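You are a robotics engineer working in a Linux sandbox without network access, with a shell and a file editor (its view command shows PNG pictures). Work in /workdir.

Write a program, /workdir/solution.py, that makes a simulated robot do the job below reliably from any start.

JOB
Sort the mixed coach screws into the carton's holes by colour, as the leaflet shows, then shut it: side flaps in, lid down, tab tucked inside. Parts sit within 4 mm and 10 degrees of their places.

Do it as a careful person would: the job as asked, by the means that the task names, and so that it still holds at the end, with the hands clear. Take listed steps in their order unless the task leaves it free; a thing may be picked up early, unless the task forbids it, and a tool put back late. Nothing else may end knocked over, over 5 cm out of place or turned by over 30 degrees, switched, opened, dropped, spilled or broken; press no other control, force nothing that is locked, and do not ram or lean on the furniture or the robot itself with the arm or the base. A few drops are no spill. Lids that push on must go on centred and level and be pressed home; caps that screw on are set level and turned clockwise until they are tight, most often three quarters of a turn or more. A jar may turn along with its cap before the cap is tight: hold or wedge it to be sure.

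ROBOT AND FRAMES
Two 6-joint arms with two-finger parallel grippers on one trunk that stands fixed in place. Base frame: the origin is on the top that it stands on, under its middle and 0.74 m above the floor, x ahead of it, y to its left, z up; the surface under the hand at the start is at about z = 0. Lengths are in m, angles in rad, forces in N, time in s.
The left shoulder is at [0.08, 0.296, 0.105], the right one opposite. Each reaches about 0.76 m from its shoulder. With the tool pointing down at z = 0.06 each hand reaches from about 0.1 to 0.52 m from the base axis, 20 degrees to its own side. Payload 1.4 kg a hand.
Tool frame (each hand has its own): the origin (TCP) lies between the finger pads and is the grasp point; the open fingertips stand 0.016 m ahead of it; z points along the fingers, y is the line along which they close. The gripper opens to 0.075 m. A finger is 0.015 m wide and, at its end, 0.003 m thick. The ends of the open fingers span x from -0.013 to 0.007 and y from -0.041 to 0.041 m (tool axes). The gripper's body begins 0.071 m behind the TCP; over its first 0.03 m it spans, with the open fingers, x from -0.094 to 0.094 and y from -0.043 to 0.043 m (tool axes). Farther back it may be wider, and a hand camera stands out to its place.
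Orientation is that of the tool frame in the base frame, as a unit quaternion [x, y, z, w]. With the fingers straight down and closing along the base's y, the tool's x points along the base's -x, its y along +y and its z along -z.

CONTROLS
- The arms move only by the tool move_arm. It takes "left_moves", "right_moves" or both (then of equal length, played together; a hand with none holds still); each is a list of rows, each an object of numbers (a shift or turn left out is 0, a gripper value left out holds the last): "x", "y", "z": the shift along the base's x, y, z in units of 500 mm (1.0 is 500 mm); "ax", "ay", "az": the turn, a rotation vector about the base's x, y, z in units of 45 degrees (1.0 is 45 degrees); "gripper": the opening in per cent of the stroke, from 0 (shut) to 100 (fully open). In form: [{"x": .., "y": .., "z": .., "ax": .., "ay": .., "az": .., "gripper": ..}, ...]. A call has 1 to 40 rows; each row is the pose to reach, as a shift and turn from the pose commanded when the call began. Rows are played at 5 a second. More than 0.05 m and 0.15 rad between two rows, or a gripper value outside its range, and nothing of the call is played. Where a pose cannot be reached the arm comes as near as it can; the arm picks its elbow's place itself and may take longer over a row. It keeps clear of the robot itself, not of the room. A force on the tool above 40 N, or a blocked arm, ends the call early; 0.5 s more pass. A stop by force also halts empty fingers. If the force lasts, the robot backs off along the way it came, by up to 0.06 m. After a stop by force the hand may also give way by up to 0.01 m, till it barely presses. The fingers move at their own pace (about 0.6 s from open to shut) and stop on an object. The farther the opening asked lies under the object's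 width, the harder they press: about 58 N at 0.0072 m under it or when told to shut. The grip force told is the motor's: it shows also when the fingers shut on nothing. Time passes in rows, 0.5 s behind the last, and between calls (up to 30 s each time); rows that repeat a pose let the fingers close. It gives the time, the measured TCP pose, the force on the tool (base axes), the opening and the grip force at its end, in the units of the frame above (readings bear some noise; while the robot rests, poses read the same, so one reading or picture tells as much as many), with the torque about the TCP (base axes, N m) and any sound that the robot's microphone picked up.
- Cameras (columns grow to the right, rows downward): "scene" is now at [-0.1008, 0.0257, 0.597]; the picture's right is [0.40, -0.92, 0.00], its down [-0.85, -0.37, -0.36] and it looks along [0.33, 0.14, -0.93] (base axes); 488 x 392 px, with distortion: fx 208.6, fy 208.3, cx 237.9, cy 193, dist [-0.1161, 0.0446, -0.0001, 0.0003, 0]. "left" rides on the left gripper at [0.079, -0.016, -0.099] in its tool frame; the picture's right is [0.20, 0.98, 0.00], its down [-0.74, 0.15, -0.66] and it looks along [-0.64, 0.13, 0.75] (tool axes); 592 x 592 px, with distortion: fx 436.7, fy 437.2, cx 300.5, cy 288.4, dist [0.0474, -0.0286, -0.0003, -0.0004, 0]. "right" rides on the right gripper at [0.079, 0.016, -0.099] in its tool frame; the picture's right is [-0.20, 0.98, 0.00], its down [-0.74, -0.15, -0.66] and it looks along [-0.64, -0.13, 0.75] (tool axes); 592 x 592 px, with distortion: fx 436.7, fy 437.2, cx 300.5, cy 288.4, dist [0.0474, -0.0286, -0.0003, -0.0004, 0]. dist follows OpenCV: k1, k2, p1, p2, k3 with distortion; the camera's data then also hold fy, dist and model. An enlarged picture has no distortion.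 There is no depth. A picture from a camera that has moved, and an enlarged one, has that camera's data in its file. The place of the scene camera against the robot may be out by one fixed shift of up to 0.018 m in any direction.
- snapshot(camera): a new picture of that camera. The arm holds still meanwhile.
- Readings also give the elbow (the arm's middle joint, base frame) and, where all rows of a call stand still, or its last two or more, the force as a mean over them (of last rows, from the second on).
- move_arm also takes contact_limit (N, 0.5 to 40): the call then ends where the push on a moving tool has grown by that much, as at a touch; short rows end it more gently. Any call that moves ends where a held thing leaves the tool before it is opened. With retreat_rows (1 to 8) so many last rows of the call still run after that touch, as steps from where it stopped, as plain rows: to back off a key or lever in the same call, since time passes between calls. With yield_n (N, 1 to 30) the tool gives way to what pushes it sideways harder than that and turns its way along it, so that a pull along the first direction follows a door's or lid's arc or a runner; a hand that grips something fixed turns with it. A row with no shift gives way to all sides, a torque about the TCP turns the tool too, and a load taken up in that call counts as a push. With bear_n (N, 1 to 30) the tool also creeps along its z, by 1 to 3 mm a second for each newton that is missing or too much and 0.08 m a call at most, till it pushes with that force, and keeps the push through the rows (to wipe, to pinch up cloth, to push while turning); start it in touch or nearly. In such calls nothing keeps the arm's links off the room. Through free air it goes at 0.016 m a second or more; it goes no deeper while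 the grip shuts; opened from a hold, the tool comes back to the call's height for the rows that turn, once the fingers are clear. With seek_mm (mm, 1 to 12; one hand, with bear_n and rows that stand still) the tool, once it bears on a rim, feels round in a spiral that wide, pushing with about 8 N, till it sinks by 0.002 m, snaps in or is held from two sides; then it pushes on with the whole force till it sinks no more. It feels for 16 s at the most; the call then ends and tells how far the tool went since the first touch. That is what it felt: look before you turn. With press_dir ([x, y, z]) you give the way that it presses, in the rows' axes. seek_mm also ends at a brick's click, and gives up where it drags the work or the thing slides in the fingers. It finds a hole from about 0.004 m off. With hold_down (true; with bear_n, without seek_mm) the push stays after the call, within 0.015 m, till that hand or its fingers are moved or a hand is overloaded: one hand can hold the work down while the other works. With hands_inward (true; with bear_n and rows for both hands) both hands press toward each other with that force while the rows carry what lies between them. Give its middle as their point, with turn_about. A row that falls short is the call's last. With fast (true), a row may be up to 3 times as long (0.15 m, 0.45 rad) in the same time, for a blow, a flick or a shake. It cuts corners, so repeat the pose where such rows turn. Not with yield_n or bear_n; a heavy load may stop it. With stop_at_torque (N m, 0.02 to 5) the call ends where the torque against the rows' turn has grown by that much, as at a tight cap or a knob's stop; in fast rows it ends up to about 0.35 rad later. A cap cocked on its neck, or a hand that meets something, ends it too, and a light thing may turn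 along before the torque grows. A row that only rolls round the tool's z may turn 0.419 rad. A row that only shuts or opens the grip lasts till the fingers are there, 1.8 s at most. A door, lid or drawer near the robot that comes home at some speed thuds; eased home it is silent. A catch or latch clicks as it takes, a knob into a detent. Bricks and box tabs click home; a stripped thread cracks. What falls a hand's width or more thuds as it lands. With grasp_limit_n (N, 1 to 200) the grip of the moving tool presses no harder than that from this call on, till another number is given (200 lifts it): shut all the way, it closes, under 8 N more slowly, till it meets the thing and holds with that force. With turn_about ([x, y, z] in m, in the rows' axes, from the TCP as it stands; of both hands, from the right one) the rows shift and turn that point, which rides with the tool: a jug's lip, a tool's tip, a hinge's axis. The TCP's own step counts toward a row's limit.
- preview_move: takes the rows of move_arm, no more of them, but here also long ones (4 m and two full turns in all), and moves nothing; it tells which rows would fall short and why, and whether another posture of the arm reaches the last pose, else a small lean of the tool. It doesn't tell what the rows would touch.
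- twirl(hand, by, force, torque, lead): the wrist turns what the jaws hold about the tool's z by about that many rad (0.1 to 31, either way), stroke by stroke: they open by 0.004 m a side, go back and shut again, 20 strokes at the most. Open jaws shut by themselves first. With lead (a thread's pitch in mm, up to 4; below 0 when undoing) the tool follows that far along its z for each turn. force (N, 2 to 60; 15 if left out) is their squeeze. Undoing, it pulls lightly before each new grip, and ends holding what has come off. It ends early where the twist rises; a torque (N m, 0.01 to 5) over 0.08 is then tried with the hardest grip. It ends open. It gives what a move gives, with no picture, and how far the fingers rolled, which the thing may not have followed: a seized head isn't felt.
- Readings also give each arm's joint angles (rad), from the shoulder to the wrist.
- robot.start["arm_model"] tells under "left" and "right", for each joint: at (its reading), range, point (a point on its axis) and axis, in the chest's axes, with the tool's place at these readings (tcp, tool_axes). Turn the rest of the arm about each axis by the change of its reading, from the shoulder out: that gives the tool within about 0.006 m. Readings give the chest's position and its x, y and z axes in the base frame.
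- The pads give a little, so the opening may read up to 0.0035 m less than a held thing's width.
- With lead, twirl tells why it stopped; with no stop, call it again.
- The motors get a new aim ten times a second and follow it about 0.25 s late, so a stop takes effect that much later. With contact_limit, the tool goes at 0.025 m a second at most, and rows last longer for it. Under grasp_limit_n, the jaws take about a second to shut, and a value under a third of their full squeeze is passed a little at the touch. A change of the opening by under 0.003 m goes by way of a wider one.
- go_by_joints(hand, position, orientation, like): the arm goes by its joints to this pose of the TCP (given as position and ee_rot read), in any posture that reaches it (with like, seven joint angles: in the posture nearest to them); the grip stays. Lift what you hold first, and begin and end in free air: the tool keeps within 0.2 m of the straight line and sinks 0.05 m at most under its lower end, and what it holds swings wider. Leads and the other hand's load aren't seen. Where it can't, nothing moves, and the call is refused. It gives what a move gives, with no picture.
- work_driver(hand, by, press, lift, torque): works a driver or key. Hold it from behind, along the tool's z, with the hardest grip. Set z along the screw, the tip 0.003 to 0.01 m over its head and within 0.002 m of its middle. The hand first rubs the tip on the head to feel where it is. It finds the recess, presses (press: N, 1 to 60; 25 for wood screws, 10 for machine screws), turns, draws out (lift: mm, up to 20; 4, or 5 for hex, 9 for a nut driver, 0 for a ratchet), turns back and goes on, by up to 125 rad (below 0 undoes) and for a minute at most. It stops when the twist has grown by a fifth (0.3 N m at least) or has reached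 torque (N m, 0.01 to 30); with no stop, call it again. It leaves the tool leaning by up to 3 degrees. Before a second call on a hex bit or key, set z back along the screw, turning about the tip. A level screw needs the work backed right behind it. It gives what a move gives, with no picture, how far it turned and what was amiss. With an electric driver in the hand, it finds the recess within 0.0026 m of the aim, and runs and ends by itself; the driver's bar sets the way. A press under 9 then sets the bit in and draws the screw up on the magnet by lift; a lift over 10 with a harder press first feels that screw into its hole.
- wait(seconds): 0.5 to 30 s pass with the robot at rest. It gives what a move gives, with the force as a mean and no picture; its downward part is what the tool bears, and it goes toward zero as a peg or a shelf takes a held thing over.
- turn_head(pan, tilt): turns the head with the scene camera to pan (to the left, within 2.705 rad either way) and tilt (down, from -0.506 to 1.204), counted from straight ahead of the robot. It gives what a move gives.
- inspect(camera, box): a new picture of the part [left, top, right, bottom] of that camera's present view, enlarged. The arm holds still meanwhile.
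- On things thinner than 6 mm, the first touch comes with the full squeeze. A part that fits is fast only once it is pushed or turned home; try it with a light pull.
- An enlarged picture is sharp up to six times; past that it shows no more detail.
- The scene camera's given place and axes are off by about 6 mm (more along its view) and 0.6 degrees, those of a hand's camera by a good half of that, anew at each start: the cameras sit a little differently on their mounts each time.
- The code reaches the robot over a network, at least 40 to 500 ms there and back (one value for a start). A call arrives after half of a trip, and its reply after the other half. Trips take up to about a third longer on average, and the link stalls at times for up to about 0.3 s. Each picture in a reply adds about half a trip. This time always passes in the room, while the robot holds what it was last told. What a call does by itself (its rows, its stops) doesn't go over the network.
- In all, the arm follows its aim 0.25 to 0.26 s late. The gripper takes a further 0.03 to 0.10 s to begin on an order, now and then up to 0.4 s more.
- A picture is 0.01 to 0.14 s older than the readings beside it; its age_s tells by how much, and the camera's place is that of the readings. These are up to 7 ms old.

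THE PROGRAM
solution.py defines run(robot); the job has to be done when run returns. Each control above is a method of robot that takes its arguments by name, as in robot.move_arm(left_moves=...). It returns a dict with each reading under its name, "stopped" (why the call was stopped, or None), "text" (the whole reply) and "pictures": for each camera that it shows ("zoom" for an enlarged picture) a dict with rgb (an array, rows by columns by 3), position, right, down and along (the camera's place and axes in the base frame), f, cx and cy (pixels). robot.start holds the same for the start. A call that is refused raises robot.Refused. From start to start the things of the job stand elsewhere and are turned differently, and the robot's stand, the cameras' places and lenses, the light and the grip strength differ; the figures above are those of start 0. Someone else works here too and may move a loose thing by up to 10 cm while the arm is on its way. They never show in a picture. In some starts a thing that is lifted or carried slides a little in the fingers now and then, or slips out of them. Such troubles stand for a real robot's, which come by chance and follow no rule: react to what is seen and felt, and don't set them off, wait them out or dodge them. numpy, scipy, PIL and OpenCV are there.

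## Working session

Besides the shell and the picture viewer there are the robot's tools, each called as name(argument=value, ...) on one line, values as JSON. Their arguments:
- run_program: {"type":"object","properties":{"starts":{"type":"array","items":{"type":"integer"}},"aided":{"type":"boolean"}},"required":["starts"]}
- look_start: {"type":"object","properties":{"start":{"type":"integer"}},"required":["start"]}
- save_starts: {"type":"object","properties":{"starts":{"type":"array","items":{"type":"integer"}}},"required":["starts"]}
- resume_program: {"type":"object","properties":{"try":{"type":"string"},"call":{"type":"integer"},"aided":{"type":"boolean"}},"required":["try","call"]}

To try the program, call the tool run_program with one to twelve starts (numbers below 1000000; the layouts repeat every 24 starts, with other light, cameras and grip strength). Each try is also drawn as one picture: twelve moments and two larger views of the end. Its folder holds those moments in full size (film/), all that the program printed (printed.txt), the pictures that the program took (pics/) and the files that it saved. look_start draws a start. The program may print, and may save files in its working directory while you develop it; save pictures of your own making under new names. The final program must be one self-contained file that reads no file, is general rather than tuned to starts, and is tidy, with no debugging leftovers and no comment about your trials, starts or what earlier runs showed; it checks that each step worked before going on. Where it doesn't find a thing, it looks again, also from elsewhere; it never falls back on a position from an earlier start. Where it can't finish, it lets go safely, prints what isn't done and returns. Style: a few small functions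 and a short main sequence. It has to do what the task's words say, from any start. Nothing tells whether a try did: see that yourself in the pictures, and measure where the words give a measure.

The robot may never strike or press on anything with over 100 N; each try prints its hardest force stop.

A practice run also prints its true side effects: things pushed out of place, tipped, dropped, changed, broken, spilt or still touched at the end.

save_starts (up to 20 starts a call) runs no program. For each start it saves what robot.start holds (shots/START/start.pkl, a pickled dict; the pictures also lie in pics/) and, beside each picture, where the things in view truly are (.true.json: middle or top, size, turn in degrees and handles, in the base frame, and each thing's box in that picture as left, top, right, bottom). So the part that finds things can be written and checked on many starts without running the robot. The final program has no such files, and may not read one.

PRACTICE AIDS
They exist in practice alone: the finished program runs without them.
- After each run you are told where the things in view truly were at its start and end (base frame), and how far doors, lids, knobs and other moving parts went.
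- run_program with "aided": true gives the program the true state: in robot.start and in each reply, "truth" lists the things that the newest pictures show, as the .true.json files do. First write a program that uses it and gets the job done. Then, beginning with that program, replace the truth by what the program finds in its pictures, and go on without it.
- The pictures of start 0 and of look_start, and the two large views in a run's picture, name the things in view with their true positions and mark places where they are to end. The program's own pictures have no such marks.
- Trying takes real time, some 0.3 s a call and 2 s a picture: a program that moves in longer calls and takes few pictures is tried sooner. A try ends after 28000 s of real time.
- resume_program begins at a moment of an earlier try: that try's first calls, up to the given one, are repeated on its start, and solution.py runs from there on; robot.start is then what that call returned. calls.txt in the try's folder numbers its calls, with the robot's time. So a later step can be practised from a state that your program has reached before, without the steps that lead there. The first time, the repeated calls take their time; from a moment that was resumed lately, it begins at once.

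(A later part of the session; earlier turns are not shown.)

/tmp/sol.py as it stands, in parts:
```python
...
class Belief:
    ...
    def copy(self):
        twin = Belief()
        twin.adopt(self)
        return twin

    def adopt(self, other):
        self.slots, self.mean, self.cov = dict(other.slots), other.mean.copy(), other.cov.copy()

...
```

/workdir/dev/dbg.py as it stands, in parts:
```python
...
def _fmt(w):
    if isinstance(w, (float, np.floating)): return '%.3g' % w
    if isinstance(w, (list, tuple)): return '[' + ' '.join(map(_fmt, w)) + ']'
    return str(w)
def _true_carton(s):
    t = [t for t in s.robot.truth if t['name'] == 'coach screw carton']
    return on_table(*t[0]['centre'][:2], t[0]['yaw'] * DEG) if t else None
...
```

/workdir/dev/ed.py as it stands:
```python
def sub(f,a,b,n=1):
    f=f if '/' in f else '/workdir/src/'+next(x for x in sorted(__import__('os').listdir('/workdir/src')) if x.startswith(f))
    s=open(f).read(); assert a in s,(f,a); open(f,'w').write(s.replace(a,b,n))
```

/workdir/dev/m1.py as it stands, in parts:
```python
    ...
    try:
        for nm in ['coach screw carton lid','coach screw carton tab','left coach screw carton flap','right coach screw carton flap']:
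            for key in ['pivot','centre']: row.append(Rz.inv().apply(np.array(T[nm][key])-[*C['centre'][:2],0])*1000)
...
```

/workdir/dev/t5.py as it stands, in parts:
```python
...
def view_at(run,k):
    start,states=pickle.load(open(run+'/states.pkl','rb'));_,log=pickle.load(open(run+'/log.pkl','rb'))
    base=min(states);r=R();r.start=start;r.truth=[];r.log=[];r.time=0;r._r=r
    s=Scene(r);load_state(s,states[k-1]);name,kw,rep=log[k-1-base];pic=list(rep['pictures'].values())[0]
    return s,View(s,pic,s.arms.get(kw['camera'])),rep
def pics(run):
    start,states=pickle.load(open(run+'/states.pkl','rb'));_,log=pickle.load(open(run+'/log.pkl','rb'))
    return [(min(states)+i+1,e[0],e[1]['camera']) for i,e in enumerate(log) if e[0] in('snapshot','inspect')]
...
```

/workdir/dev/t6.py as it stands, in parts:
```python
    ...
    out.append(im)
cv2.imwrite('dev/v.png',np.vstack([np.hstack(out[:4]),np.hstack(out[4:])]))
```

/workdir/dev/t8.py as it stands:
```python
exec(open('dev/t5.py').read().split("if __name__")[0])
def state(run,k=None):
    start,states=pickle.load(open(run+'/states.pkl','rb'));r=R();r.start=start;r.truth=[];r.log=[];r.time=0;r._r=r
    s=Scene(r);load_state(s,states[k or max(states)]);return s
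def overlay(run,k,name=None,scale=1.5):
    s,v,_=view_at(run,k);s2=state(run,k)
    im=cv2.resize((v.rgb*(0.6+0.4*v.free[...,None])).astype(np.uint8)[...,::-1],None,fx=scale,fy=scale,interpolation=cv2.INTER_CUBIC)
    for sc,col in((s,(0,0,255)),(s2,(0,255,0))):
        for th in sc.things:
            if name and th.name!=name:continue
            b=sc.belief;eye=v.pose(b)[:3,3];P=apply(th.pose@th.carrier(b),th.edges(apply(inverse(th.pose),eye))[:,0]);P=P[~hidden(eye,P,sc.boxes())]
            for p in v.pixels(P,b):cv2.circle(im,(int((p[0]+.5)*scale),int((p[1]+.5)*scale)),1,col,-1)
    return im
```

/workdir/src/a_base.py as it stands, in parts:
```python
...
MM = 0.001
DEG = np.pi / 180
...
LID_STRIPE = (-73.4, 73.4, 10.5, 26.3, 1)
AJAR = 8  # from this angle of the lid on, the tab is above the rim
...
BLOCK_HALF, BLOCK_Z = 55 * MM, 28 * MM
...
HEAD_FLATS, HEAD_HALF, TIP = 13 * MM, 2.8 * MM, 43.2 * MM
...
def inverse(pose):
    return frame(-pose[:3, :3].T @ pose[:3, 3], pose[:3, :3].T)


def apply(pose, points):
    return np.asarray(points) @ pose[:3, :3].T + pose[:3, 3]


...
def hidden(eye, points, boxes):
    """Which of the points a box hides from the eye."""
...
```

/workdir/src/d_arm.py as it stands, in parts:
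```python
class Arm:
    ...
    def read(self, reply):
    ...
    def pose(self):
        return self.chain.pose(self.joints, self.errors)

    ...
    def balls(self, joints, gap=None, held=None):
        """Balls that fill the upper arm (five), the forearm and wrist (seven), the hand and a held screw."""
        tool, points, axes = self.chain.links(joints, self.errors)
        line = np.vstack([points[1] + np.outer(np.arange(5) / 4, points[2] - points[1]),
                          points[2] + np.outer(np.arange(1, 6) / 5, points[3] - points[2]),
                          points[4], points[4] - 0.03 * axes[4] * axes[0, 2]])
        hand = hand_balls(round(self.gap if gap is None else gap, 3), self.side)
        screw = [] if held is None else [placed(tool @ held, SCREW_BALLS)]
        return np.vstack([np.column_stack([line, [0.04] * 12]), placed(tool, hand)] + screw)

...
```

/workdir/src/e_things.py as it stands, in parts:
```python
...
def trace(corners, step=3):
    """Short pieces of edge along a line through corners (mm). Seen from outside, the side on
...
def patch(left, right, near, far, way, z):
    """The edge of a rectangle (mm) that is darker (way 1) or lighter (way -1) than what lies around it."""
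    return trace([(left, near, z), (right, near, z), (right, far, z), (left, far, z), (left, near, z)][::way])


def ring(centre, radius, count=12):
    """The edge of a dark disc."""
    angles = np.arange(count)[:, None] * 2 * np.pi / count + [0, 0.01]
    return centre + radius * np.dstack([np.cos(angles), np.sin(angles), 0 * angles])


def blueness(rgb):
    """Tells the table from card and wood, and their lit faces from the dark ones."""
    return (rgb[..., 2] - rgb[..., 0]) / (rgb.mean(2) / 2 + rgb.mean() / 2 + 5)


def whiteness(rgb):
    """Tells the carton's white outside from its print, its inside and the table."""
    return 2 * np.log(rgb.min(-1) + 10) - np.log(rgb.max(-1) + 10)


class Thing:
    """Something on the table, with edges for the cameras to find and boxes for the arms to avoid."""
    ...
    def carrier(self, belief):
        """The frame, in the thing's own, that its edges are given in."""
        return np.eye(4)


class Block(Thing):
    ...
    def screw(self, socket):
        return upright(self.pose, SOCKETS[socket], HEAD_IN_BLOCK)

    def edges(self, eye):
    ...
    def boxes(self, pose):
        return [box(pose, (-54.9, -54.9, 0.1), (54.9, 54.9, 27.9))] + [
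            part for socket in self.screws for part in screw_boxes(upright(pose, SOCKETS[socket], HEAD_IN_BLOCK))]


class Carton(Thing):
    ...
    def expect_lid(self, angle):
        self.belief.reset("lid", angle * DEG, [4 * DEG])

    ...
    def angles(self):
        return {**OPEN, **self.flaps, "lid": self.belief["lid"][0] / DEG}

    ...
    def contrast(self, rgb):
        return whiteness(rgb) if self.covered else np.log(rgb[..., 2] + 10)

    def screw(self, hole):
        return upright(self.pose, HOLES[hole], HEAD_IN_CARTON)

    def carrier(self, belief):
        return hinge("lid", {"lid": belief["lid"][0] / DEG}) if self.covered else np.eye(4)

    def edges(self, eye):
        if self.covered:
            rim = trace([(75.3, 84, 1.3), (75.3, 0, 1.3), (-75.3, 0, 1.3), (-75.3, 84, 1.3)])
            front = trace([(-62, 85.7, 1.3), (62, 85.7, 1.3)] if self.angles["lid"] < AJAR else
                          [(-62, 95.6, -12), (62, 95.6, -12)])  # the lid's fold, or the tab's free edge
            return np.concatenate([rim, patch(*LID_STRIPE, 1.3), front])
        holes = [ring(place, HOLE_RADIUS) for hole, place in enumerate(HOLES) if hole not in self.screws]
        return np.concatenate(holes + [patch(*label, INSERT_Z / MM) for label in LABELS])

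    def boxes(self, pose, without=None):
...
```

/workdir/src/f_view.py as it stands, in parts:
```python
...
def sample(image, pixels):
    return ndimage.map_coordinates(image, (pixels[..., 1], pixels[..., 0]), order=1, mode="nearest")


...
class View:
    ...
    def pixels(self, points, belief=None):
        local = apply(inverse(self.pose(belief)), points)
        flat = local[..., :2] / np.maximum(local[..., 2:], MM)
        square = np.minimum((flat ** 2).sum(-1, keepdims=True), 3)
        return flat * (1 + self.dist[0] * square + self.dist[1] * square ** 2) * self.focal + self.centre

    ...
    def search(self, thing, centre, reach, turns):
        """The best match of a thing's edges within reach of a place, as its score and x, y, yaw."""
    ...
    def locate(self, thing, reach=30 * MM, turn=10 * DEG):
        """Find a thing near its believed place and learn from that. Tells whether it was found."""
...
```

```bash
cd /workdir && cat > dev/t10.py <<'E'
# colour features of screw heads against the truth
import sys,re;args=sys.argv[1:]
exec(open('dev/t8.py').read())
for run in args:
    start,log=pickle.load(open(run+'/log.pkl','rb'))
    T=[t for e in log[:30] for t in e[2].get('truth',[]) if t['name'].endswith('coach screw')]
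    for i,k in enumerate([int(m) for m in re.findall(r'#(\d+) t\d+ colours',open(run+'/notes.txt').read())][:2]):
        s,v,rep=view_at(run,k);b=s.blocks[i]
        smp=lambda p:np.stack([sample(v.rgb[...,c],v.pixels(p)) for c in range(3)],-1)
        wood=np.median(smp(apply(b.pose,ring((0,0,BLOCK_Z),45*MM,24)[:,0])),0)
        for so in range(4):
            t=[t for t in T if np.linalg.norm(b.screw(so)[:2,3]-t['centre'][:2])<.025]
            D=np.concatenate([ring((0,0,-HEAD_HALF),r*MM,n)[:,0] for r,n in((1.5,6),(3.5,12),(5.5,18))])
            x=smp(apply(b.screw(so),D));r,g,bl=x.T
            y=(g-bl)/(g+10);red=(r-g)/(r+10)
            print(run[5:],k,t[0]['name'][:4] if t else '?','yel',np.percentile(y,(15,50,85)),'red',np.percentile(red,(15,50,85)),'br',np.percentile(g,(15,50,85))/wood[0],'wood %.2f %.2f'%((wood[1]-wood[2])/(wood[1]+10),(wood[0]-wood[1])/(wood[0]+10)),np.median(x,0).round())
E
python3 dev/t10.py runs/034_start* 2>&1 | sort -k3,3 | cut -c1-150
```

```text
034_start0 10 blac yel [0.03 0.05 0.08] red [0.05 0.08 0.13] br [0.27 0.31 0.35] wood 0.16 0.30 [35. 32. 30.]
034_start0 8 blac yel [0.03 0.03 0.05] red [0.04 0.06 0.1 ] br [0.31 0.41 0.43] wood 0.09 0.21 [63. 59. 56.]
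034_start2 10 blac yel [0.08 0.09 0.12] red [0.06 0.08 0.12] br [0.27 0.29 0.31] wood 0.22 0.30 [31. 28. 24.]
034_start2 8 blac yel [0.07 0.09 0.1 ] red [0.06 0.07 0.09] br [0.26 0.35 0.36] wood 0.17 0.26 [44. 40. 36.]
034_start3 10 blac yel [0.14 0.16 0.2 ] red [0.12 0.13 0.21] br [0.26 0.31 0.32] wood 0.28 0.35 [50. 42. 34.]
034_start3 8 blac yel [0.14 0.16 0.17] red [0.12 0.13 0.15] br [0.3  0.39 0.4 ] wood 0.22 0.27 [71. 60. 49.]
034_start4 10 blac yel [0.03 0.06 0.09] red [0.04 0.06 0.16] br [0.24 0.25 0.31] wood 0.20 0.30 [22. 20. 18.]
034_start4 8 blac yel [0.04 0.05 0.07] red [0.04 0.05 0.08] br [0.3  0.35 0.42] wood 0.13 0.25 [36. 33. 31.]
034_start5 10 blac yel [0.11 0.12 0.15] red [0.07 0.08 0.1 ] br [0.35 0.4  0.41] wood 0.23 0.28 [65. 60. 51.]
034_start5 8 blac yel [0.11 0.13 0.14] red [0.06 0.07 0.11] br [0.26 0.33 0.42] wood 0.21 0.29 [54. 49. 42.]
034_start6 10 blac yel [0.1  0.11 0.12] red [0.08 0.09 0.11] br [0.33 0.42 0.43] wood 0.16 0.23 [69. 61. 54.]
034_start6 8 blac yel [0.07 0.09 0.12] red [0.07 0.08 0.13] br [0.27 0.28 0.3 ] wood 0.22 0.31 [33. 29. 26.]
034_start0 10 yell yel [0.48 0.58 0.59] red [0.22 0.25 0.25] br [1.08 1.11 1.26] wood 0.16 0.30 [160. 117.  45.]
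034_start0 10 yell yel [0.49 0.58 0.59] red [0.21 0.23 0.24] br [1.28 1.33 1.51] wood 0.16 0.30 [186. 140.  53.]
034_start0 8 yell yel [0.41 0.44 0.46] red [0.   0.   0.08] br [1.44 1.75 1.76] wood 0.09 0.21 [254. 254. 136.]
034_start0 8 yell yel [0.42 0.47 0.48] red [0.01 0.02 0.06] br [1.46 1.72 1.74] wood 0.09 0.21 [255. 250. 128.]
034_start2 10 yell yel [0.54 0.6  0.62] red [0.24 0.25 0.25] br [1.14 1.21 1.29] wood 0.22 0.30 [158. 116.  39.]
034_start2 10 yell yel [0.54 0.61 0.62] red [0.22 0.23 0.24] br [1.34 1.44 1.52] wood 0.22 0.30 [183. 138.  48.]
034_start2 8 yell yel [0.49 0.6  0.61] red [0.15 0.22 0.22] br [1.29 1.53 1.67] wood 0.17 0.26 [229. 177.  64.]
034_start2 8 yell yel [0.51 0.6  0.61] red [0.18 0.22 0.23] br [1.25 1.41 1.54] wood 0.17 0.26 [213. 163.  58.]
034_start3 10 yell yel [0.54 0.63 0.64] red [0.24 0.26 0.27] br [0.99 1.11 1.2 ] wood 0.28 0.35 [209. 151.  49.]
034_start3 10 yell yel [0.54 0.63 0.65] red [0.26 0.27 0.28] br [1.03 1.15 1.21] wood 0.28 0.35 [220. 157.  50.]
034_start3 8 yell yel [0.31 0.33 0.36] red [-0.    0.    0.11] br [1.31 1.67 1.67] wood 0.22 0.27 [255. 254. 165.]
034_start3 8 yell yel [0.43 0.44 0.46] red [0.   0.02 0.13] br [1.24 1.65 1.67] wood 0.22 0.27 [255. 251. 133.]
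034_start4 10 yell yel [0.49 0.59 0.6 ] red [0.22 0.24 0.24] br [1.09 1.23 1.3 ] wood 0.20 0.30 [132.  98.  35.]
034_start4 10 yell yel [0.5  0.58 0.6 ] red [0.22 0.24 0.24] br [1.03 1.06 1.22] wood 0.20 0.30 [113.  84.  30.]
034_start4 8 yell yel [0.49 0.58 0.59] red [0.15 0.21 0.21] br [1.48 1.61 1.68] wood 0.13 0.25 [197. 155.  58.]
034_start4 8 yell yel [0.52 0.59 0.6 ] red [0.19 0.21 0.21] br [1.33 1.46 1.49] wood 0.13 0.25 [180. 140.  52.]
034_start5 10 yell yel [0.46 0.58 0.59] red [0.09 0.15 0.16] br [1.29 1.44 1.52] wood 0.23 0.28 [255. 215.  84.]
034_start5 10 yell yel [0.48 0.62 0.63] red [0.11 0.21 0.22] br [1.22 1.33 1.39] wood 0.23 0.28 [254. 198.  69.]
034_start5 8 yell yel [0.45 0.6  0.62] red [0.09 0.19 0.2 ] br [1.24 1.38 1.51] wood 0.21 0.29 [254. 204.  74.]
034_start5 8 yell yel [0.46 0.61 0.63] red [0.12 0.22 0.22] br [1.14 1.32 1.48] wood 0.21 0.29 [252. 196.  68.]
034_start6 10 yell yel [0.24 0.27 0.32] red [0.   0.   0.11] br [1.31 1.75 1.75] wood 0.16 0.23 [254. 254. 183.]
034_start6 10 yell yel [0.35 0.37 0.38] red [0.02 0.02 0.11] br [1.35 1.71 1.72] wood 0.16 0.23 [255. 249. 152.]
034_start6 8 yell yel [0.48 0.59 0.6 ] red [0.23 0.24 0.25] br [1.1  1.15 1.22] wood 0.22 0.31 [159. 118.  44.]
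034_start6 8 yell yel [0.52 0.59 0.62] red [0.22 0.24 0.25] br [1.21 1.32 1.5 ] wood 0.22 0.31 [183. 136.  47.]
034_start0 10 zinc yel [-0.01 -0.    0.  ] red [0.01 0.01 0.02] br [1.57 1.68 1.9 ] wood 0.16 0.30 [178. 177. 177.]
034_start0 8 zinc yel [-0.  0.  0.] red [-0.    0.    0.01] br [1.54 1.76 1.76] wood 0.09 0.21 [255. 255. 255.]
034_start2 10 zinc yel [0.04 0.05 0.05] red [0.02 0.02 0.03] br [1.54 1.73 1.82] wood 0.22 0.30 [170. 166. 158.]
034_start2 8 zinc yel [0.02 0.03 0.03] red [0.   0.01 0.02] br [1.86 2.05 2.08] wood 0.17 0.26 [240. 238. 232.]
034_start3 10 zinc yel [0.09 0.11 0.12] red [0.07 0.07 0.09] br [1.3  1.42 1.47] wood 0.28 0.35 [209. 194. 172.]
034_start3 8 zinc yel [0.   0.   0.04] red [-0.    0.    0.03] br [1.27 1.67 1.67] wood 0.22 0.27 [254. 254. 254.]
034_start4 10 zinc yel [0.   0.01 0.02] red [-0.01  0.    0.02] br [1.58 1.61 1.81] wood 0.20 0.30 [128. 128. 126.]
034_start4 8 zinc yel [-0. -0.  0.] red [-0.01 -0.01 -0.  ] br [1.97 2.22 2.24] wood 0.13 0.25 [210. 213. 213.]
034_start5 10 zinc yel [0.05 0.06 0.07] red [0.   0.01 0.02] br [1.54 1.68 1.7 ] wood 0.23 0.28 [255. 252. 235.]
034_start5 8 zinc yel [0.   0.   0.02] red [-0.    0.    0.01] br [1.6  1.72 1.72] wood 0.21 0.29 [255. 255. 255.]
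034_start6 10 zinc yel [0.02 0.02 0.03] red [0.   0.   0.02] br [1.53 1.75 1.75] wood 0.16 0.23 [255. 254. 249.]
034_start6 8 zinc yel [0.03 0.04 0.05] red [0.03 0.03 0.04] br [1.55 1.68 1.82] wood 0.22 0.31 [180. 174. 165.]
```

```bash
cd /workdir && cat > dev/t10.py <<'E'
# colour features of screw heads against the truth
import sys,re;args=sys.argv[1:]
exec(open('dev/t8.py').read())
D=np.concatenate([ring((0,0,-HEAD_HALF),r*MM,n)[:,0] for r,n in((1.5,6),(3.5,12),(5,12))])
S=np.concatenate([ring((0,0,z*MM),2.5*MM,6)[:,0] for z in range(0,20,3)])
F={}
for run in args:
    start,log=pickle.load(open(run+'/log.pkl','rb'));N=open(run+'/notes.txt').read()
    ks=[(int(m),i,'scene') for i,m in enumerate(re.findall(r'#(\d+) t\d+ colours',N)[:2])]
    ks+=[(int(m),int(w=='second'),'hand%d'%(j%2)) for j,(m,w) in enumerate(re.findall(r'#(\d+) t\d+ locate (?:left|right) (\w+) block[^M\n]*\n',N))]
    for k,i,kind in ks:
        s,v,rep=view_at(run,k);s2=state(run,k);s.belief.adopt(s2.belief);b=s.blocks[i]
        T=[t for e in log[k-1:k] for t in e[2].get('truth',[]) if t['name'].endswith('coach screw')]
        smp=lambda p:np.stack([sample(v.rgb[...,c],v.pixels(p)) for c in range(3)],-1)
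        W=apply(b.pose,ring((0,0,BLOCK_Z),45*MM,24)[:,0]);W=W[sample(v.free,v.pixels(W))>0]
        wood=np.median(smp(W),0)
        for so in range(4):
            t=[t for t in T if np.linalg.norm(b.screw(so)[:2,3]-t['centre'][:2])<.025]
            if (sample(v.free,v.pixels(apply(b.screw(so),D)))==0).any():continue
            x=smp(apply(b.screw(so),D));r,g,bl=x.T;x2=smp(apply(b.screw(so),np.r_[D,S]))
            y=(x2[:,1]-x2[:,2])/(x2[:,1]+10);red=(r-g)/(r+10)
            F.setdefault((kind,t[0]['name'][:4] if t else 'none'),[]).append((np.percentile(y,90),np.median(red),np.median(g)/wood[0],np.percentile(np.abs(np.log((x+10)/(wood+10))).max(1),30),np.median(x[:,1])/wood[1]))
for k in sorted(F):print(k,len(F[k]),np.min(F[k],0),np.max(F[k],0))
E
python3 dev/t10.py runs/034_start* 2>&1 | cut -c1-150
```

```text
('hand0', 'blac') 26 [0.11 0.01 0.09 0.44 0.14] [0.29 0.12 0.57 1.51 0.8 ]
('hand0', 'none') 39 [ 0.12 -0.02  0.37  0.03  0.52] [0.43 0.36 1.32 0.49 2.  ]
('hand0', 'yell') 31 [0.61 0.15 0.6  0.38 0.92] [0.78 0.3  2.04 0.92 2.78]
('hand0', 'zinc') 31 [ 0.02 -0.03  0.9   0.26  1.22] [0.32 0.07 2.49 1.39 3.62]
('hand1', 'blac') 25 [0.1  0.01 0.15 0.57 0.24] [0.31 0.15 0.46 1.33 0.67]
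('hand1', 'none') 34 [ 0.2  -0.17  0.32  0.05  0.49] [0.48 0.36 1.99 1.29 2.98]
('hand1', 'yell') 30 [0.62 0.2  0.61 0.33 0.97] [0.77 0.32 1.53 0.75 2.32]
('hand1', 'zinc') 26 [ 0.07 -0.03  0.74  0.2   1.11] [0.3  0.1  2.05 1.26 3.2 ]
('scene', 'blac') 12 [0.08 0.05 0.25 0.67 0.37] [0.32 0.13 0.43 1.03 0.58]
('scene', 'yell') 24 [0.57 0.   1.06 0.4  1.59] [0.75 0.27 1.76 0.81 2.36]
('scene', 'zinc') 12 [ 0.07 -0.01  1.43  0.87  2.27] [0.32 0.07 2.23 1.16 3.07]
```

```bash
cd /workdir && cat > dev/t11.py <<'E'
# covered-carton pictures: fit quality and errors against the truth
import sys,re;args=sys.argv[1:]
exec(open('dev/t8.py').read())
ims=[]
for run in args:
    for k,kind,cam in pics(run):
        s,v,rep=view_at(run,k);c=s.carton
        if not c.covered:continue
        T={t['name']:t for t in rep.get('truth',[])};out=[];s.note=lambda *w:out.append(w[3:])
        x,y,yaw=s.belief['carton']
        if cam=='scene':
            def score(angle):
                c.expect_lid(angle);return v.search(c,(x,y),30*MM,yaw+np.arange(-10,11,2.5)*DEG)[0]
            sc={a:score(a) for a in (0,*range(AJAR+2,56,3))};c.expect_lid(max(sc,key=sc.get))
        ok=v.locate(c);t=T.get('coach screw carton');l=T.get('coach screw carton lid')
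        print(run[5:],k,cam,ok,_fmt([list(o) for o in out]),'lid %.1f'%c.angles['lid'],'true',l and l['now'],t and (s.belief['carton'][:2]-t['centre'][:2])/MM,t and '%.1f'%(s.belief['carton'][2]/DEG-t['yaw']),cam=='scene' and '%.1f/%.1f'%(sc[0],max(list(sc.values())[1:])))
        im=v.rgb.astype(np.uint8)[...,::-1].copy();eye=v.pose()[:3,3];P=apply(c.pose@c.carrier(s.belief),c.edges(apply(inverse(c.pose),eye))[:,0]);P=P[~hidden(eye,P,s.boxes())]
        for p in v.pixels(P):cv2.circle(im,(int(p[0]+.5),int(p[1]+.5)),1,(0,255,0),-1)
        ims.append(cv2.resize(im,(400,400),interpolation=cv2.INTER_AREA))
ims=ims[:12];ims+=[ims[0]*0]*(-len(ims)%4);cv2.imwrite('dev/v.png',np.vstack([np.hstack(ims[i:i+4]) for i in range(0,len(ims),4)]))
E
python3 dev/t11.py runs/034_start4 runs/034_start5 runs/033_start1 2>&1 | cut -c1-170
```

```text
034_start4 235 scene True [[255 1 0.919 ]] lid 35.8 true 35.6 [2.68 5.19] 1.3 8.3/14.3
034_start4 238 right True [[205 0.995 1.78 ]] lid 35.8 true 35.6 [2.58 4.95] 1.2 False
034_start4 240 right True [[195 0.985 1.61 ]] lid 35.7 true 35.6 [2.62 4.91] 1.2 False
034_start4 252 scene True [[255 1 0.722 ]] lid 29.5 true 29.1 [2.47 4.54] 0.3 8.4/14.3
034_start4 255 right True [[174 0.837 0.5 ] [172 0.789 4.97e-21 MOVED]] lid 29.5 true 29.1 [2.45 4.42] 0.4 False
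034_start4 257 right True [[157 0.805 1.62 ] [175 0.875 0 MOVED]] lid 29.3 true 29.1 [2.5  4.46] 0.4 False
034_start4 269 scene True [[255 1 0.672 ]] lid 0.5 true 0.0 [1.17 4.61] 0.6 14.8/12.9
034_start5 227 scene True [[250 0.98 1.59 ]] lid 38.7 true 38.0 [-5.53 -2.9 ] -0.3 7.2/13.3
034_start5 230 right False [[110 0.493 4.43e-21 MOVED]] lid 38.7 true 38.0 [-5.53 -2.9 ] -0.3 False
033_start1 234 scene True [[255 1 0.996 ]] lid 34.7 true None [-5.23 -0.39] -0.3 8.5/14.4
033_start1 237 right True [[190 0.974 2.17 ]] lid 34.6 true 34.2 [-5.42 -0.37] -0.3 False
033_start1 239 right True [[174 0.892 1.23 ]] lid 34.5 true 34.2 [-5.51 -0.5 ] -0.3 False
```

```bash
cd /workdir && cp -r src /tmp/src_c4 && python3 - <<'E'
exec(open('/workdir/dev/ed.py').read())
sub('e','''def whiteness(rgb):
    """Tells the carton's white outside from its print, its inside and the table."""
    return 2 * np.log(rgb.min(-1) + 10) - np.log(rgb.max(-1) + 10)


''','')
sub('e','return whiteness(rgb) if','return blueness(rgb) if')
sub('e','''            rim = trace([(75.3, 84, 1.3), (75.3, 0, 1.3), (-75.3, 0, 1.3), (-75.3, 84, 1.3)])
            front = trace([(-62, 85.7, 1.3), (62, 85.7, 1.3)] if self.angles["lid"] < AJAR else
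                          [(-62, 95.6, -12), (62, 95.6, -12)])  # the lid's fold, or the tab's free edge
            return np.concatenate([rim, patch(*LID_STRIPE, 1.3), front])
''','''            edges = [trace([(-75.3, 84, 1.3), (-75.3, 0, 1.3), (75.3, 0, 1.3), (75.3, 84, 1.3)]), patch(*LID_STRIPE, 1.3)]
            if self.angles["lid"] > AJAR and eye[1] < -45 * MM:
                edges.append(trace([(-62, 95.6, -12), (62, 95.6, -12)]))  # the tab's free edge
            return np.concatenate(edges)
''')
E
python3 dev/t11.py runs/034_start4 runs/034_start5 runs/033_start1 2>&1 | cut -c1-170
```

```text
034_start4 235 scene True [[203 0.796 0.655 ] [203 0.796 0 MOVED]] lid 35.6 true 35.6 [2.78 5.15] 1.2 8.5/13.6
034_start4 238 right True [[157 0.952 0.659 ]] lid 35.8 true 35.6 [2.48 4.79] 1.3 False
034_start4 240 right True [[138 0.863 0 MOVED]] lid 35.6 true 35.6 [2.83 8.2 ] 1.3 False
034_start4 252 scene True [[206 0.821 0.936 ] [208 0.829 0 MOVED]] lid 29.2 true 29.1 [2.64 4.57] 0.3 8.9/14.1
034_start4 255 right True [[162 0.964 0.502 ]] lid 29.4 true 29.1 [2.48 4.46] 0.4 False
034_start4 257 right True [[145 0.942 0.542 ]] lid 29.3 true 29.1 [2.46 4.38] 0.4 False
034_start4 269 scene True [[176 0.822 0.672 ] [207 0.967 0 MOVED]] lid -0.7 true 0.0 [1.94 4.76] 0.9 13.7/12.5
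034_start5 227 scene True [[244 0.972 0 ]] lid 38.6 true 38.0 [-5.39 -2.83] -0.3 7.7/14.7
034_start5 230 right True [[130 0.855 0.908 ]] lid 38.5 true 38.0 [-5.41 -2.84] -0.3 False
033_start1 234 scene True [[230 0.902 0.674 ]] lid 34.5 true None [-5.12 -0.39] -0.3 8.2/14.2
033_start1 237 right True [[145 0.942 0.87 ]] lid 34.5 true 34.2 [-5.22 -0.5 ] -0.3 False
033_start1 239 right True [[141 0.91 1.24 ]] lid 34.5 true 34.2 [-5.46 -0.47] -0.3 False
```

View /workdir/dev/v.png

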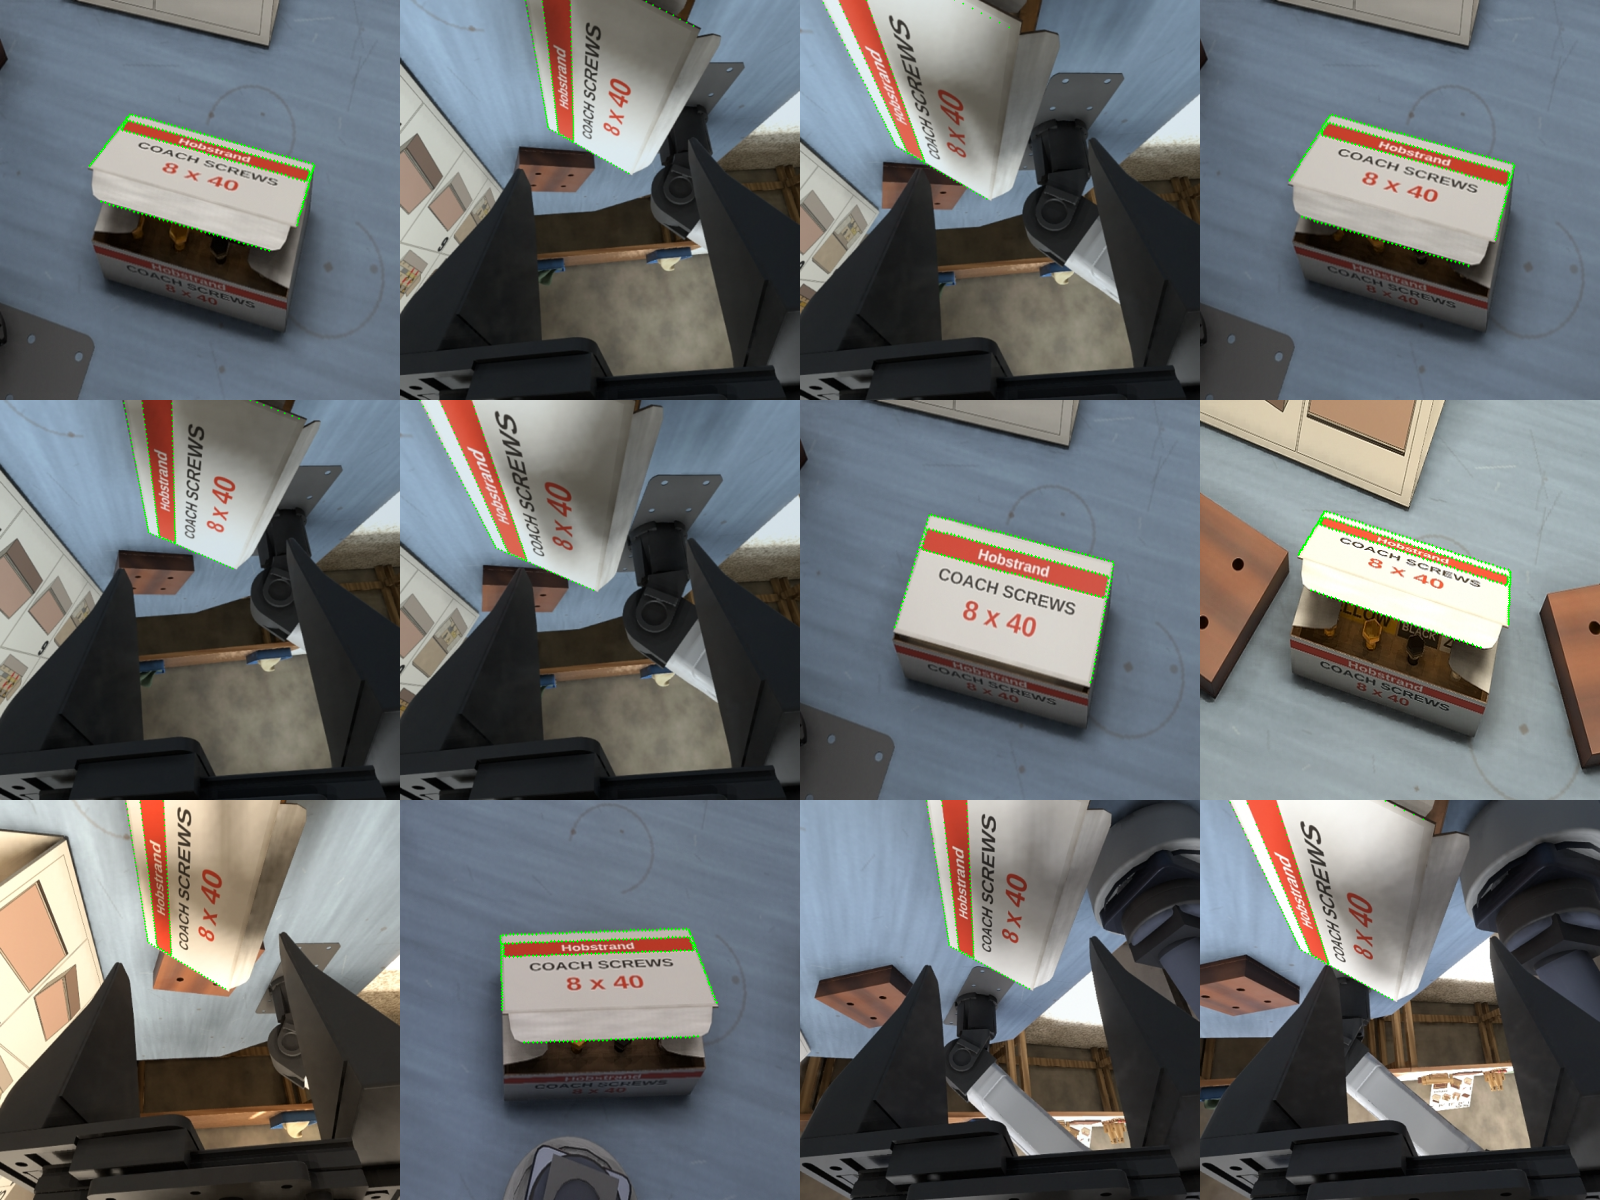

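```bash
cd /workdir && python3 - <<'E'
exec(open('/workdir/dev/ed.py').read())
sub('e','''            edges = [trace([(-75.3, 84, 1.3), (-75.3, 0, 1.3), (75.3, 0, 1.3), (75.3, 84, 1.3)]), patch(*LID_STRIPE, 1.3)]
            if self.angles["lid"] > AJAR and eye[1] < -45 * MM:
                edges.append(trace([(-62, 95.6, -12), (62, 95.6, -12)]))  # the tab's free edge
            return np.concatenate(edges)
''','''            outline = trace([(-75.3, 75, 1.3), (-75.3, 0, 1.3), (75.3, 0, 1.3), (75.3, 75, 1.3)])
            return np.concatenate([outline, patch(*LID_STRIPE, 1.3)])
''')
E
sed -i 's/for a in (0,\*range(AJAR+2,56,3))/for a in range(0,56,4)/' dev/t11.py; python3 dev/t11.py runs/034_start4 runs/034_start5 runs/033_start1 runs/032_start1 runs/031_start1 2>&1 | cut -c1-170
```

```text
034_start4 235 scene True [[122 0.897 0.919 ]] lid 34.3 true 35.6 [2.99 4.65] 1.2 8.3/13.4
034_start4 238 right True [[152 0.956 0.659 ]] lid 35.8 true 35.6 [2.55 4.9 ] 1.2 False
034_start4 240 right True [[137 0.901 1.08 ]] lid 35.7 true 35.6 [2.63 4.94] 1.2 False
034_start4 252 scene True [[172 0.873 0.936 ]] lid 28.8 true 29.1 [2.72 4.57] 0.3 8.7/13.4
034_start4 255 right True [[160 0.982 0.502 ]] lid 29.4 true 29.1 [2.49 4.46] 0.4 False
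034_start4 257 right True [[142 0.94 1.08 ]] lid 29.3 true 29.1 [2.46 4.39] 0.4 False
034_start4 269 scene True [[170 0.817 0.672 ] [199 0.957 0 MOVED]] lid -1.1 true 0.0 [2.01 4.81] 0.9 13.5/13.4
034_start5 227 scene True [[110 0.902 0.956 ]] lid 37.5 true 38.0 [-5.26 -2.79] -0.3 7.5/13.5
034_start5 230 right True [[130 0.872 0.908 ]] lid 38.5 true 38.0 [-5.41 -2.84] -0.3 False
033_start1 234 scene True [[204 0.981 0.674 ]] lid 34.8 true None [-5.16 -0.36] -0.3 7.9/13.6
033_start1 237 right True [[142 0.94 1.74 ]] lid 34.5 true 34.2 [-5.21 -0.49] -0.3 False
033_start1 239 right True [[138 0.926 0 ]] lid 34.4 true 34.2 [-5.46 -0.44] -0.3 False
032_start1 234 scene True [[204 0.981 0.674 ]] lid 34.8 true None [-5.16 -0.36] -0.3 7.9/13.6
032_start1 237 right True [[151 0.932 1.35 ]] lid 34.5 true 34.2 [-5.18 -0.45] -0.3 False
032_start1 239 right True [[161 0.88 2.96 ]] lid 34.5 true 34.2 [-5.34 -0.45] -0.3 False
032_start1 249 scene True [[198 0.952 0.689 ]] lid 31.1 true None [-5.63 -0.36] -0.4 8.6/13.6
032_start1 252 right True [[146 0.936 1.11e-17 ]] lid 30.6 true 30.0 [-5.59 -0.5 ] -0.4 False
032_start1 254 right True [[159 0.883 1.29 ]] lid 30.6 true 30.0 [-5.75 -0.39] -0.4 False
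032_start1 264 scene True [[194 0.956 0 ]] lid 29.8 true None [-5.45 -0.45] -0.5 8.7/13.6
032_start1 267 right True [[148 0.943 5.04e-20 ]] lid 30.3 true 29.7 [-5.58 -0.56] -0.5 False
032_start1 269 right True [[162 0.853 1.8 ]] lid 30.1 true 29.7 [-5.45 -0.52] -0.5 False
032_start1 279 scene True [[198 0.957 0 ]] lid 27.8 true None [-5.   -0.33] -0.5 9.7/13.6
032_start1 282 right True [[145 0.942 0.621 ]] lid 27.9 true 27.5 [-5.13 -0.4 ] -0.5 False
032_start1 284 right True [[158 0.908 0 ]] lid 27.9 true 27.5 [-5.22 -0.27] -0.5 False
031_start1 234 scene True [[203 0.976 0.674 ]] lid 34.7 true None [-5.15 -0.37] -0.3 7.9/13.6
031_start1 237 right True [[151 0.932 1.35 ]] lid 34.4 true 34.2 [-5.14 -0.49] -0.3 False
031_start1 239 right True [[161 0.875 2.95 ]] lid 34.5 true 34.2 [-5.43 -0.45] -0.4 False
031_start1 250 scene True [[198 0.961 0.689 ]] lid 23.8 true None [-4.88 -0.19] -0.4 11.0/13.5
031_start1 253 right True [[152 0.981 1.64e-20 ]] lid 23.3 true 23.0 [-4.97 -0.3 ] -0.3 False
031_start1 255 right True [[155 0.939 0.537 ]] lid 23.2 true 23.0 [-5.1  -0.23] -0.3 False
031_start1 266 scene True [[197 0.961 0.689 ]] lid 22.1 true None [-5.62 -0.91] -0.4 11.2/13.5
031_start1 269 right True [[153 0.994 0.611 ]] lid 21.4 true 21.6 [-5.66 -0.95] -0.3 False
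031_start1 271 right True [[156 0.94 1.06 ]] lid 21.4 true 21.6 [-5.72 -0.97] -0.3 False
031_start1 282 scene True [[188 0.959 0 ]] lid 20.8 true None [-5.54 -0.81] -0.3 11.3/13.5
031_start1 285 right True [[151 0.993 0.618 ]] lid 20.9 true 21.1 [-5.79 -0.96] -0.3 False
031_start1 287 right True [[156 0.94 1.06 ]] lid 21.0 true 21.1 [-5.86 -0.98] -0.4 False
```

```bash
cd /workdir && python3 - <<'E'
exec(open('/workdir/dev/ed.py').read())
sub('d','np.column_stack([line, [0.04] * 12])','np.column_stack([line, [0.05] + [0.04] * 11])')
E
python3 dev/t9.py | cut -c1-190; python3 - <<'E'
import pickle
st,log=pickle.load(open('/workdir/runs/034_start2/log.pkl','rb'));print(log[-1][2]['text'][-900:])
st,log=pickle.load(open('/workdir/runs/034_start0/log.pkl','rb'));print(log[-1][2]['text'][-500:],len(log[-1][1]['left_moves']))
E
```

```text
self [(-15, 27, 27), (-10, 27, 36), (-5, 17, 36), (0, 9, 38), (5, 4, 36), (10, 3, 30), (15, 1, 36), (20, 1, 23), (25, 0, 11), (30, 0, 5)]
   left 70 22 0.095 [-32. -49. -80.  17.] 0 [ 1.46 -0.51  2.51  1.03  1.47 -1.47] 
   left 70 19 0.015 [ -8. -47. -54.  14.] 0 [-1.35 -0.39  2.38  1.19  1.59 -0.89] 
   left 70 15 0.026 [ -7.  49. -80.  17.] 0 [ 1.28 -0.38  2.5   1.04  1.6   1.21] 
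   right 20 13 0.015 [ -7. -34. -80.  17.] 0 [ 1.49 -0.62  2.45  1.21  1.71  0.78] 
   left 70 12 0.079 [-34.  45. -42.  11.] 0 [-1.57 -0.29  2.35  1.38  1.84  1.86] 
   right 70 9 0.016 [  88.   18. -111.   20.] 0 [ 0.98 -0.33  2.44  1.13  1.35 -0.7 ] 
   right 20 8 0.008 [ -8. -22. -54.  14.] 0 [-1.73 -0.6   2.44  1.33  1.67  1.29] 
   left 70 6 0.032 [  88.  -18. -111.   20.] 1 [-1.35 -0.44  2.43  1.2   1.71 -0.5 ] 
   right 70 6 0.025 [-32. -49. -80.  17.] 0 [ 1.16 -0.62  2.65  0.94  1.42  1.32] 
   left 20 5 0.018 [ -7.  34. -80.  17.] 0 [ 1.6  -0.73  2.67  0.96  1.78  1.31] 
   left 20 3 0.004 [-56.  34. -80.  17.] 0 [ 1.64 -0.67  2.58  1.17  1.88  1.88] 
   left 20 3 0.006 [-32.  34. -80.  17.] 0 [ 1.22 -0.64  2.5   1.33  1.8   1.87] 
   right 20 2 0.033 [  88.   18. -111.   20.] 1 [-0.96 -1.04  2.41  1.37  1.13 -0.83] 
   right 20 2 0.069 [-81.  34. -80.  17.] 0 [ 1.5  -0.81  2.48  1.3   1.63 -1.91] 
foot [(-15, 0, 0), (-10, 0, 0), (-5, 0, 0), (0, 0, 0), (5, 0, 0), (10, 0, 0), (15, 0, 0), (20, 0, 0), (25, 0, 0), (30, 0, 0)]
pole [(-15, 5, 8), (-10, 5, 13), (-5, 1, 13), (0, 2, 19), (5, 0, 13), (10, 0, 6), (15, 3, 17), (20, 2, 14), (25, 1, 10), (30, 1, 9)]
   left 20 31 0.072 [-81.  34. -80.  17.] 0 [ 1.37 -0.09  2.22  1.08  1.52 -1.56] [ 71.  39. 127.  17.]
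   left 20 29 0.091 [-81. -34. -80.  17.] 4 [ 1.44  0.46  1.45  1.43  1.57 -1.77] [ 71. -17. 167.  17.]
   left 20 25 0.098 [-56.  34. -80.  17.] 0 [ 1.46 -0.28  2.31  1.06  1.19 -1.86] [ 34.  66. 161.  17.]
   left 70 21 0.078 [-56.  49. -80.  17.] 0 [ 1.46 -0.18  2.2   1.31  1.26 -1.82] [ 37.  61. 159.  17.]
   left 20 17 0.078 [-81.  34. -80.  17.] 0 [ 1.41 -0.16  2.15  1.29  1.28 -1.64] [ 38.  56. 172.  17.]
   left 20 16 0.089 [-81. -34. -80.  17.] 4 [ 1.48  0.33  1.51  1.42  1.64 -1.6 ] [ 58.  -5. 190.  17.]
   left 20 15 0.085 [-81.  34. -80.  17.] 0 [ 1.32 -0.12  2.14  1.18  1.22 -1.77] [ 55.  37. 173.  17.]
   right 70 5 0.064 [0. 0. 0. 0.] 0 [ 1.54  0.08  2.14  1.04  1.73 -1.58] [ 69. -27. 267.  40.]
   left 70 2 0.082 [-78.  47. -54.  14.] 0 [ 1.38 -0.14  2.09  1.3   1.21 -1.56] [ 41.  30. 161.  14.]
   left 70 -3 0.013 [ -8. -47. -54.  14.] 1 [1.36 0.1  2.12 0.98 1.36 0.54] [36. 29. 96. 14.]
   left 20 -6 0.126 [-78. -22. -54.  14.] 3 [ 1.43  0.29  1.81  0.97  1.17 -1.75] [ 33. -28. 117.  14.]
   left 20 -6 0.098 [-78. -22. -54.  14.] 1 [ 1.37  0.16  1.81  1.29  1.08 -1.49] [ 33.  16. 172.  14.]
   left 20 -6 0.035 [  20.   -9. -116.    9.] 1 [1.46 0.25 1.88 1.08 1.53 1.48] [ 28. -25. 159.   9.]
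   right 70 -9 0.03 [0. 0. 0. 0.] 3 [1.58 0.46 1.31 1.35 1.99 0.98] [ 56. -10. 347.  40.]
 [-0.05, 0.984, 0.029, 0.167]
left_ft_force: [0.2, -0.2, -0.6]
left_ft_torque: [0.0, 0.0, 0.04]
left_finger_gap: 0.0119
left_finger_force: 49.9
left_joint angles: [0.763, -0.778, 0.0, 2.566, 1.161, 1.854, 0.836]
left_elbow: [-0.0608, 0.4137, 0.2932]
left hand out of reach, approached as far as the arm can: row 4 (row 4: the arm would meet the robot's body; short by 0.004 m and 0.0 rad)
right_position: [0.3276, -0.3001, 0.3828]
right_ee_rot: [-0.004, 0.735, -0.001, 0.678]
right_ft_force: [0.0, -0.2, -1.0]
right_ft_torque: [0.03, -0.02, -0.01]
right_finger_gap: 0.0751
right_finger_force: 0.0
right_joint angles: [-0.003, -0.791, 0.0, 1.939, 0.501, 1.564, -0.007]
right_elbow: [-0.1082, -0.3001, 0.2932]
left joints allow a turn about the tool's z of: [0.349, 0.0]
chest position: [0.0, 0.0003, 0.105]
chest axes: [[1.0, 0.0, 0.0], [0.0, 1.0, 0.0], [0.0, 0.0, 1.0]]
head pan, tilt: [0.302, 1.052]
ht_position: [0.3256, -0.3005, 0.3814]
right_ee_rot: [-0.001, 0.735, -0.002, 0.678]
right_ft_force: [0.3, -0.9, -1.6]
right_ft_torque: [0.0, 0.0, 0.02]
right_finger_gap: 0.0198
right_finger_force: 0.0
right_joint angles: [0.0, -0.798, 0.0, 1.944, 0.504, 1.574, -0.003]
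right_elbow: [-0.1094, -0.3008, 0.2888]
left joints allow a turn about the tool's z of: [1.047, 0.0]
chest position: [0.0002, 0.0, 0.1048]
chest axes: [[1.0, 0.0, 0.0], [0.0, 1.0, 0.0], [0.0, 0.0, 1.0]]
head pan, tilt: [0.3, 1.052] 4
```

```bash
cd /workdir && (python3 dev/t2.py $(seq 0 11) > /tmp/a.txt 2>&1 & python3 dev/t2.py $(seq 12 23) > /tmp/b.txt 2>&1; wait); cat /tmp/a.txt /tmp/b.txt
```

```text
0 2 11s l0:8 0.9  | l1:22 0.6  | r2:22 0.9  | r3:22 0.9  | r4:22 0.9  | l5:22 0.6  | l7:8 0.9  | r6:8 0.9 
1 2 11s l0:22 0.9  | l1:8 0.9  | r2:22 1.0  | r3:22 0.6  | r5:8 1.0  | l4:22 0.9  | l7:15 0.9  | r6:22 0.9 
2 2 11s l0:22 0.9  | l1:8 0.7  | r3:22 1.0  | r2:29 1.0  | r4:22 1.0  | l5:15 0.9 0/25 | l7:22 0.9 0/25 | r6:22 1.0 
3 2 11s l0:22 0.9  | l1:22 0.6  | r2:22 0.9  | r3:15 0.9  | r4:22 0.9  | l5:8 1.0  | l6:15 0.9  | r7:22 0.9 
4 2 11s l0:22 0.9  | l1:22 0.9  | r2:22 1.0  | r3:22 1.0  | r4:22 1.0  | l5:22 0.9  | l6:22 0.9  | r7:22 0.9 
5 2 11s l0:22 1.0  | l1:22 0.6  | r2:22 1.0  | r3:22 1.0  | r4:22 1.0  | l5:22 0.9  | l7:8 0.9  | r6:22 1.0 
6 2 12s l0:22 0.9  | l1:22 0.9  | r2:22 0.8  | r3:29 0.8 50/0 | r4:22 0.8 50/0 | l5:22 0.9  | l6:22 0.9  | r7:22 0.9 
7 2 11s l0:22 0.6 -25/0 | l1:22 0.6 25/0 | r2:22 0.9  | r3:22 0.8  | r4:22 0.9  | l5:8 0.6 25/0 | l6:22 0.6 -25/0 | r7:22 0.8 
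8 2 11s l0:22 0.9  | l1:8 0.9  | r2:22 0.8 0/25 | r3:22 0.8  | r4:22 0.8 0/25 | l5:15 0.7  | l6:22 0.9  | r7:22 0.8 
9 2 12s l0:22 0.9  | l1:8 0.9  | r3:22 1.0  | r2:15 1.0  | r5:22 1.0  | l4:22 0.9  | l6:22 0.9  | r7:22 0.9 
10 2 13s l0:8 0.9 50/25 | l1:8 0.7 X/0 | r2:22 0.9  | r3:22 0.9  | r4:22 0.9  | l5:22 0.6 X/0 | l7:8 0.9 50/0 | r6:22 0.9 
11 2 12s l1:15 1.0  | l0:22 0.6  | r2:22 1.0  | r3:22 0.6  | r5:15 1.0  | l4:22 0.6  | l6:22 0.6  | r7:22 0.9 
12 2 11s l0:22 0.9  | l1:8 1.0  | r3:15 0.9  | r2:22 0.6 0/25 | r5:15 0.9  | l4:22 0.7  | l6:22 0.9  | r7:22 0.6 0/25
13 2 12s l0:22 0.9  | l1:22 0.9  | r2:22 0.9 25/0 | r3:22 0.8 -25/0 | r4:22 0.9 25/0 | l5:15 1.0  | l6:22 1.0  | r7:22 0.8 -25/0
14 2 10s l1:8 0.9  | l0:8 0.9  | r2:22 0.9 25/0 | r3:22 0.9 25/0 | r4:22 0.9 25/0 | l5:22 0.6  | l6:22 1.0  | r7:22 0.8 -25/0
15 2 11s l0:22 0.9  | l1:22 0.9  | r2:22 0.9  | r3:22 0.9  | r4:22 0.9  | l5:22 0.9  | l6:22 0.9  | r7:22 0.9 
16 2 11s l1:22 0.9  | l0:8 0.8  | r2:22 0.9  | r3:22 0.9  | r4:22 0.9  | l5:22 0.6  | l6:22 0.9  | r7:22 0.9 
17 2 11s l0:22 0.9  | l1:22 0.6  | r2:22 0.8 -25/25 | r3:22 0.8 25/0 | r4:22 0.8 25/25 | l5:8 0.7  | l6:22 0.9  | r7:22 0.8 -25/0
18 2 11s l1:15 0.9  | l0:15 0.8 0/-25 | r2:22 0.9 25/0 | r3:22 0.7  | r4:22 0.9 25/0 | l5:22 0.6  | l6:22 1.0  | r7:22 0.8 310/0
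19 2 11s l0:22 0.9 -25/0 | l1:8 0.5 -25/0 | r3:22 1.0  | r2:22 1.0  | r5:22 1.0  | l4:22 0.9 -25/0 | l6:22 0.9 -25/0 | r7:22 1.0 
20 2 11s l1:15 0.9  | l0:22 0.6 -25/0 | r3:22 0.9  | r2:22 0.9  | r5:22 0.9  | l4:8 0.9  | l6:22 0.6 -25/0 | r7:22 0.9 
21 2 11s l0:22 0.9  | l1:15 0.9  | r2:22 0.9  | r3:22 0.9  | r4:22 0.9  | l5:8 0.9  | l6:22 0.9  | r7:22 0.9 
22 2 12s l0:22 0.9  | l1:15 0.9  | r2:22 0.9 0/25 | r3:22 0.9  | r4:22 1.0 0/25 | l5:8 0.9  | l6:22 0.9  | r7:22 0.9 
23 2 13s l0:22 0.9  | l1:15 0.9  | r2:22 1.0 0/25 | r3:22 0.6 0/25 | r5:15 1.0  | l4:22 0.7  | l6:22 0.9  | r7:22 0.9 0/25
```

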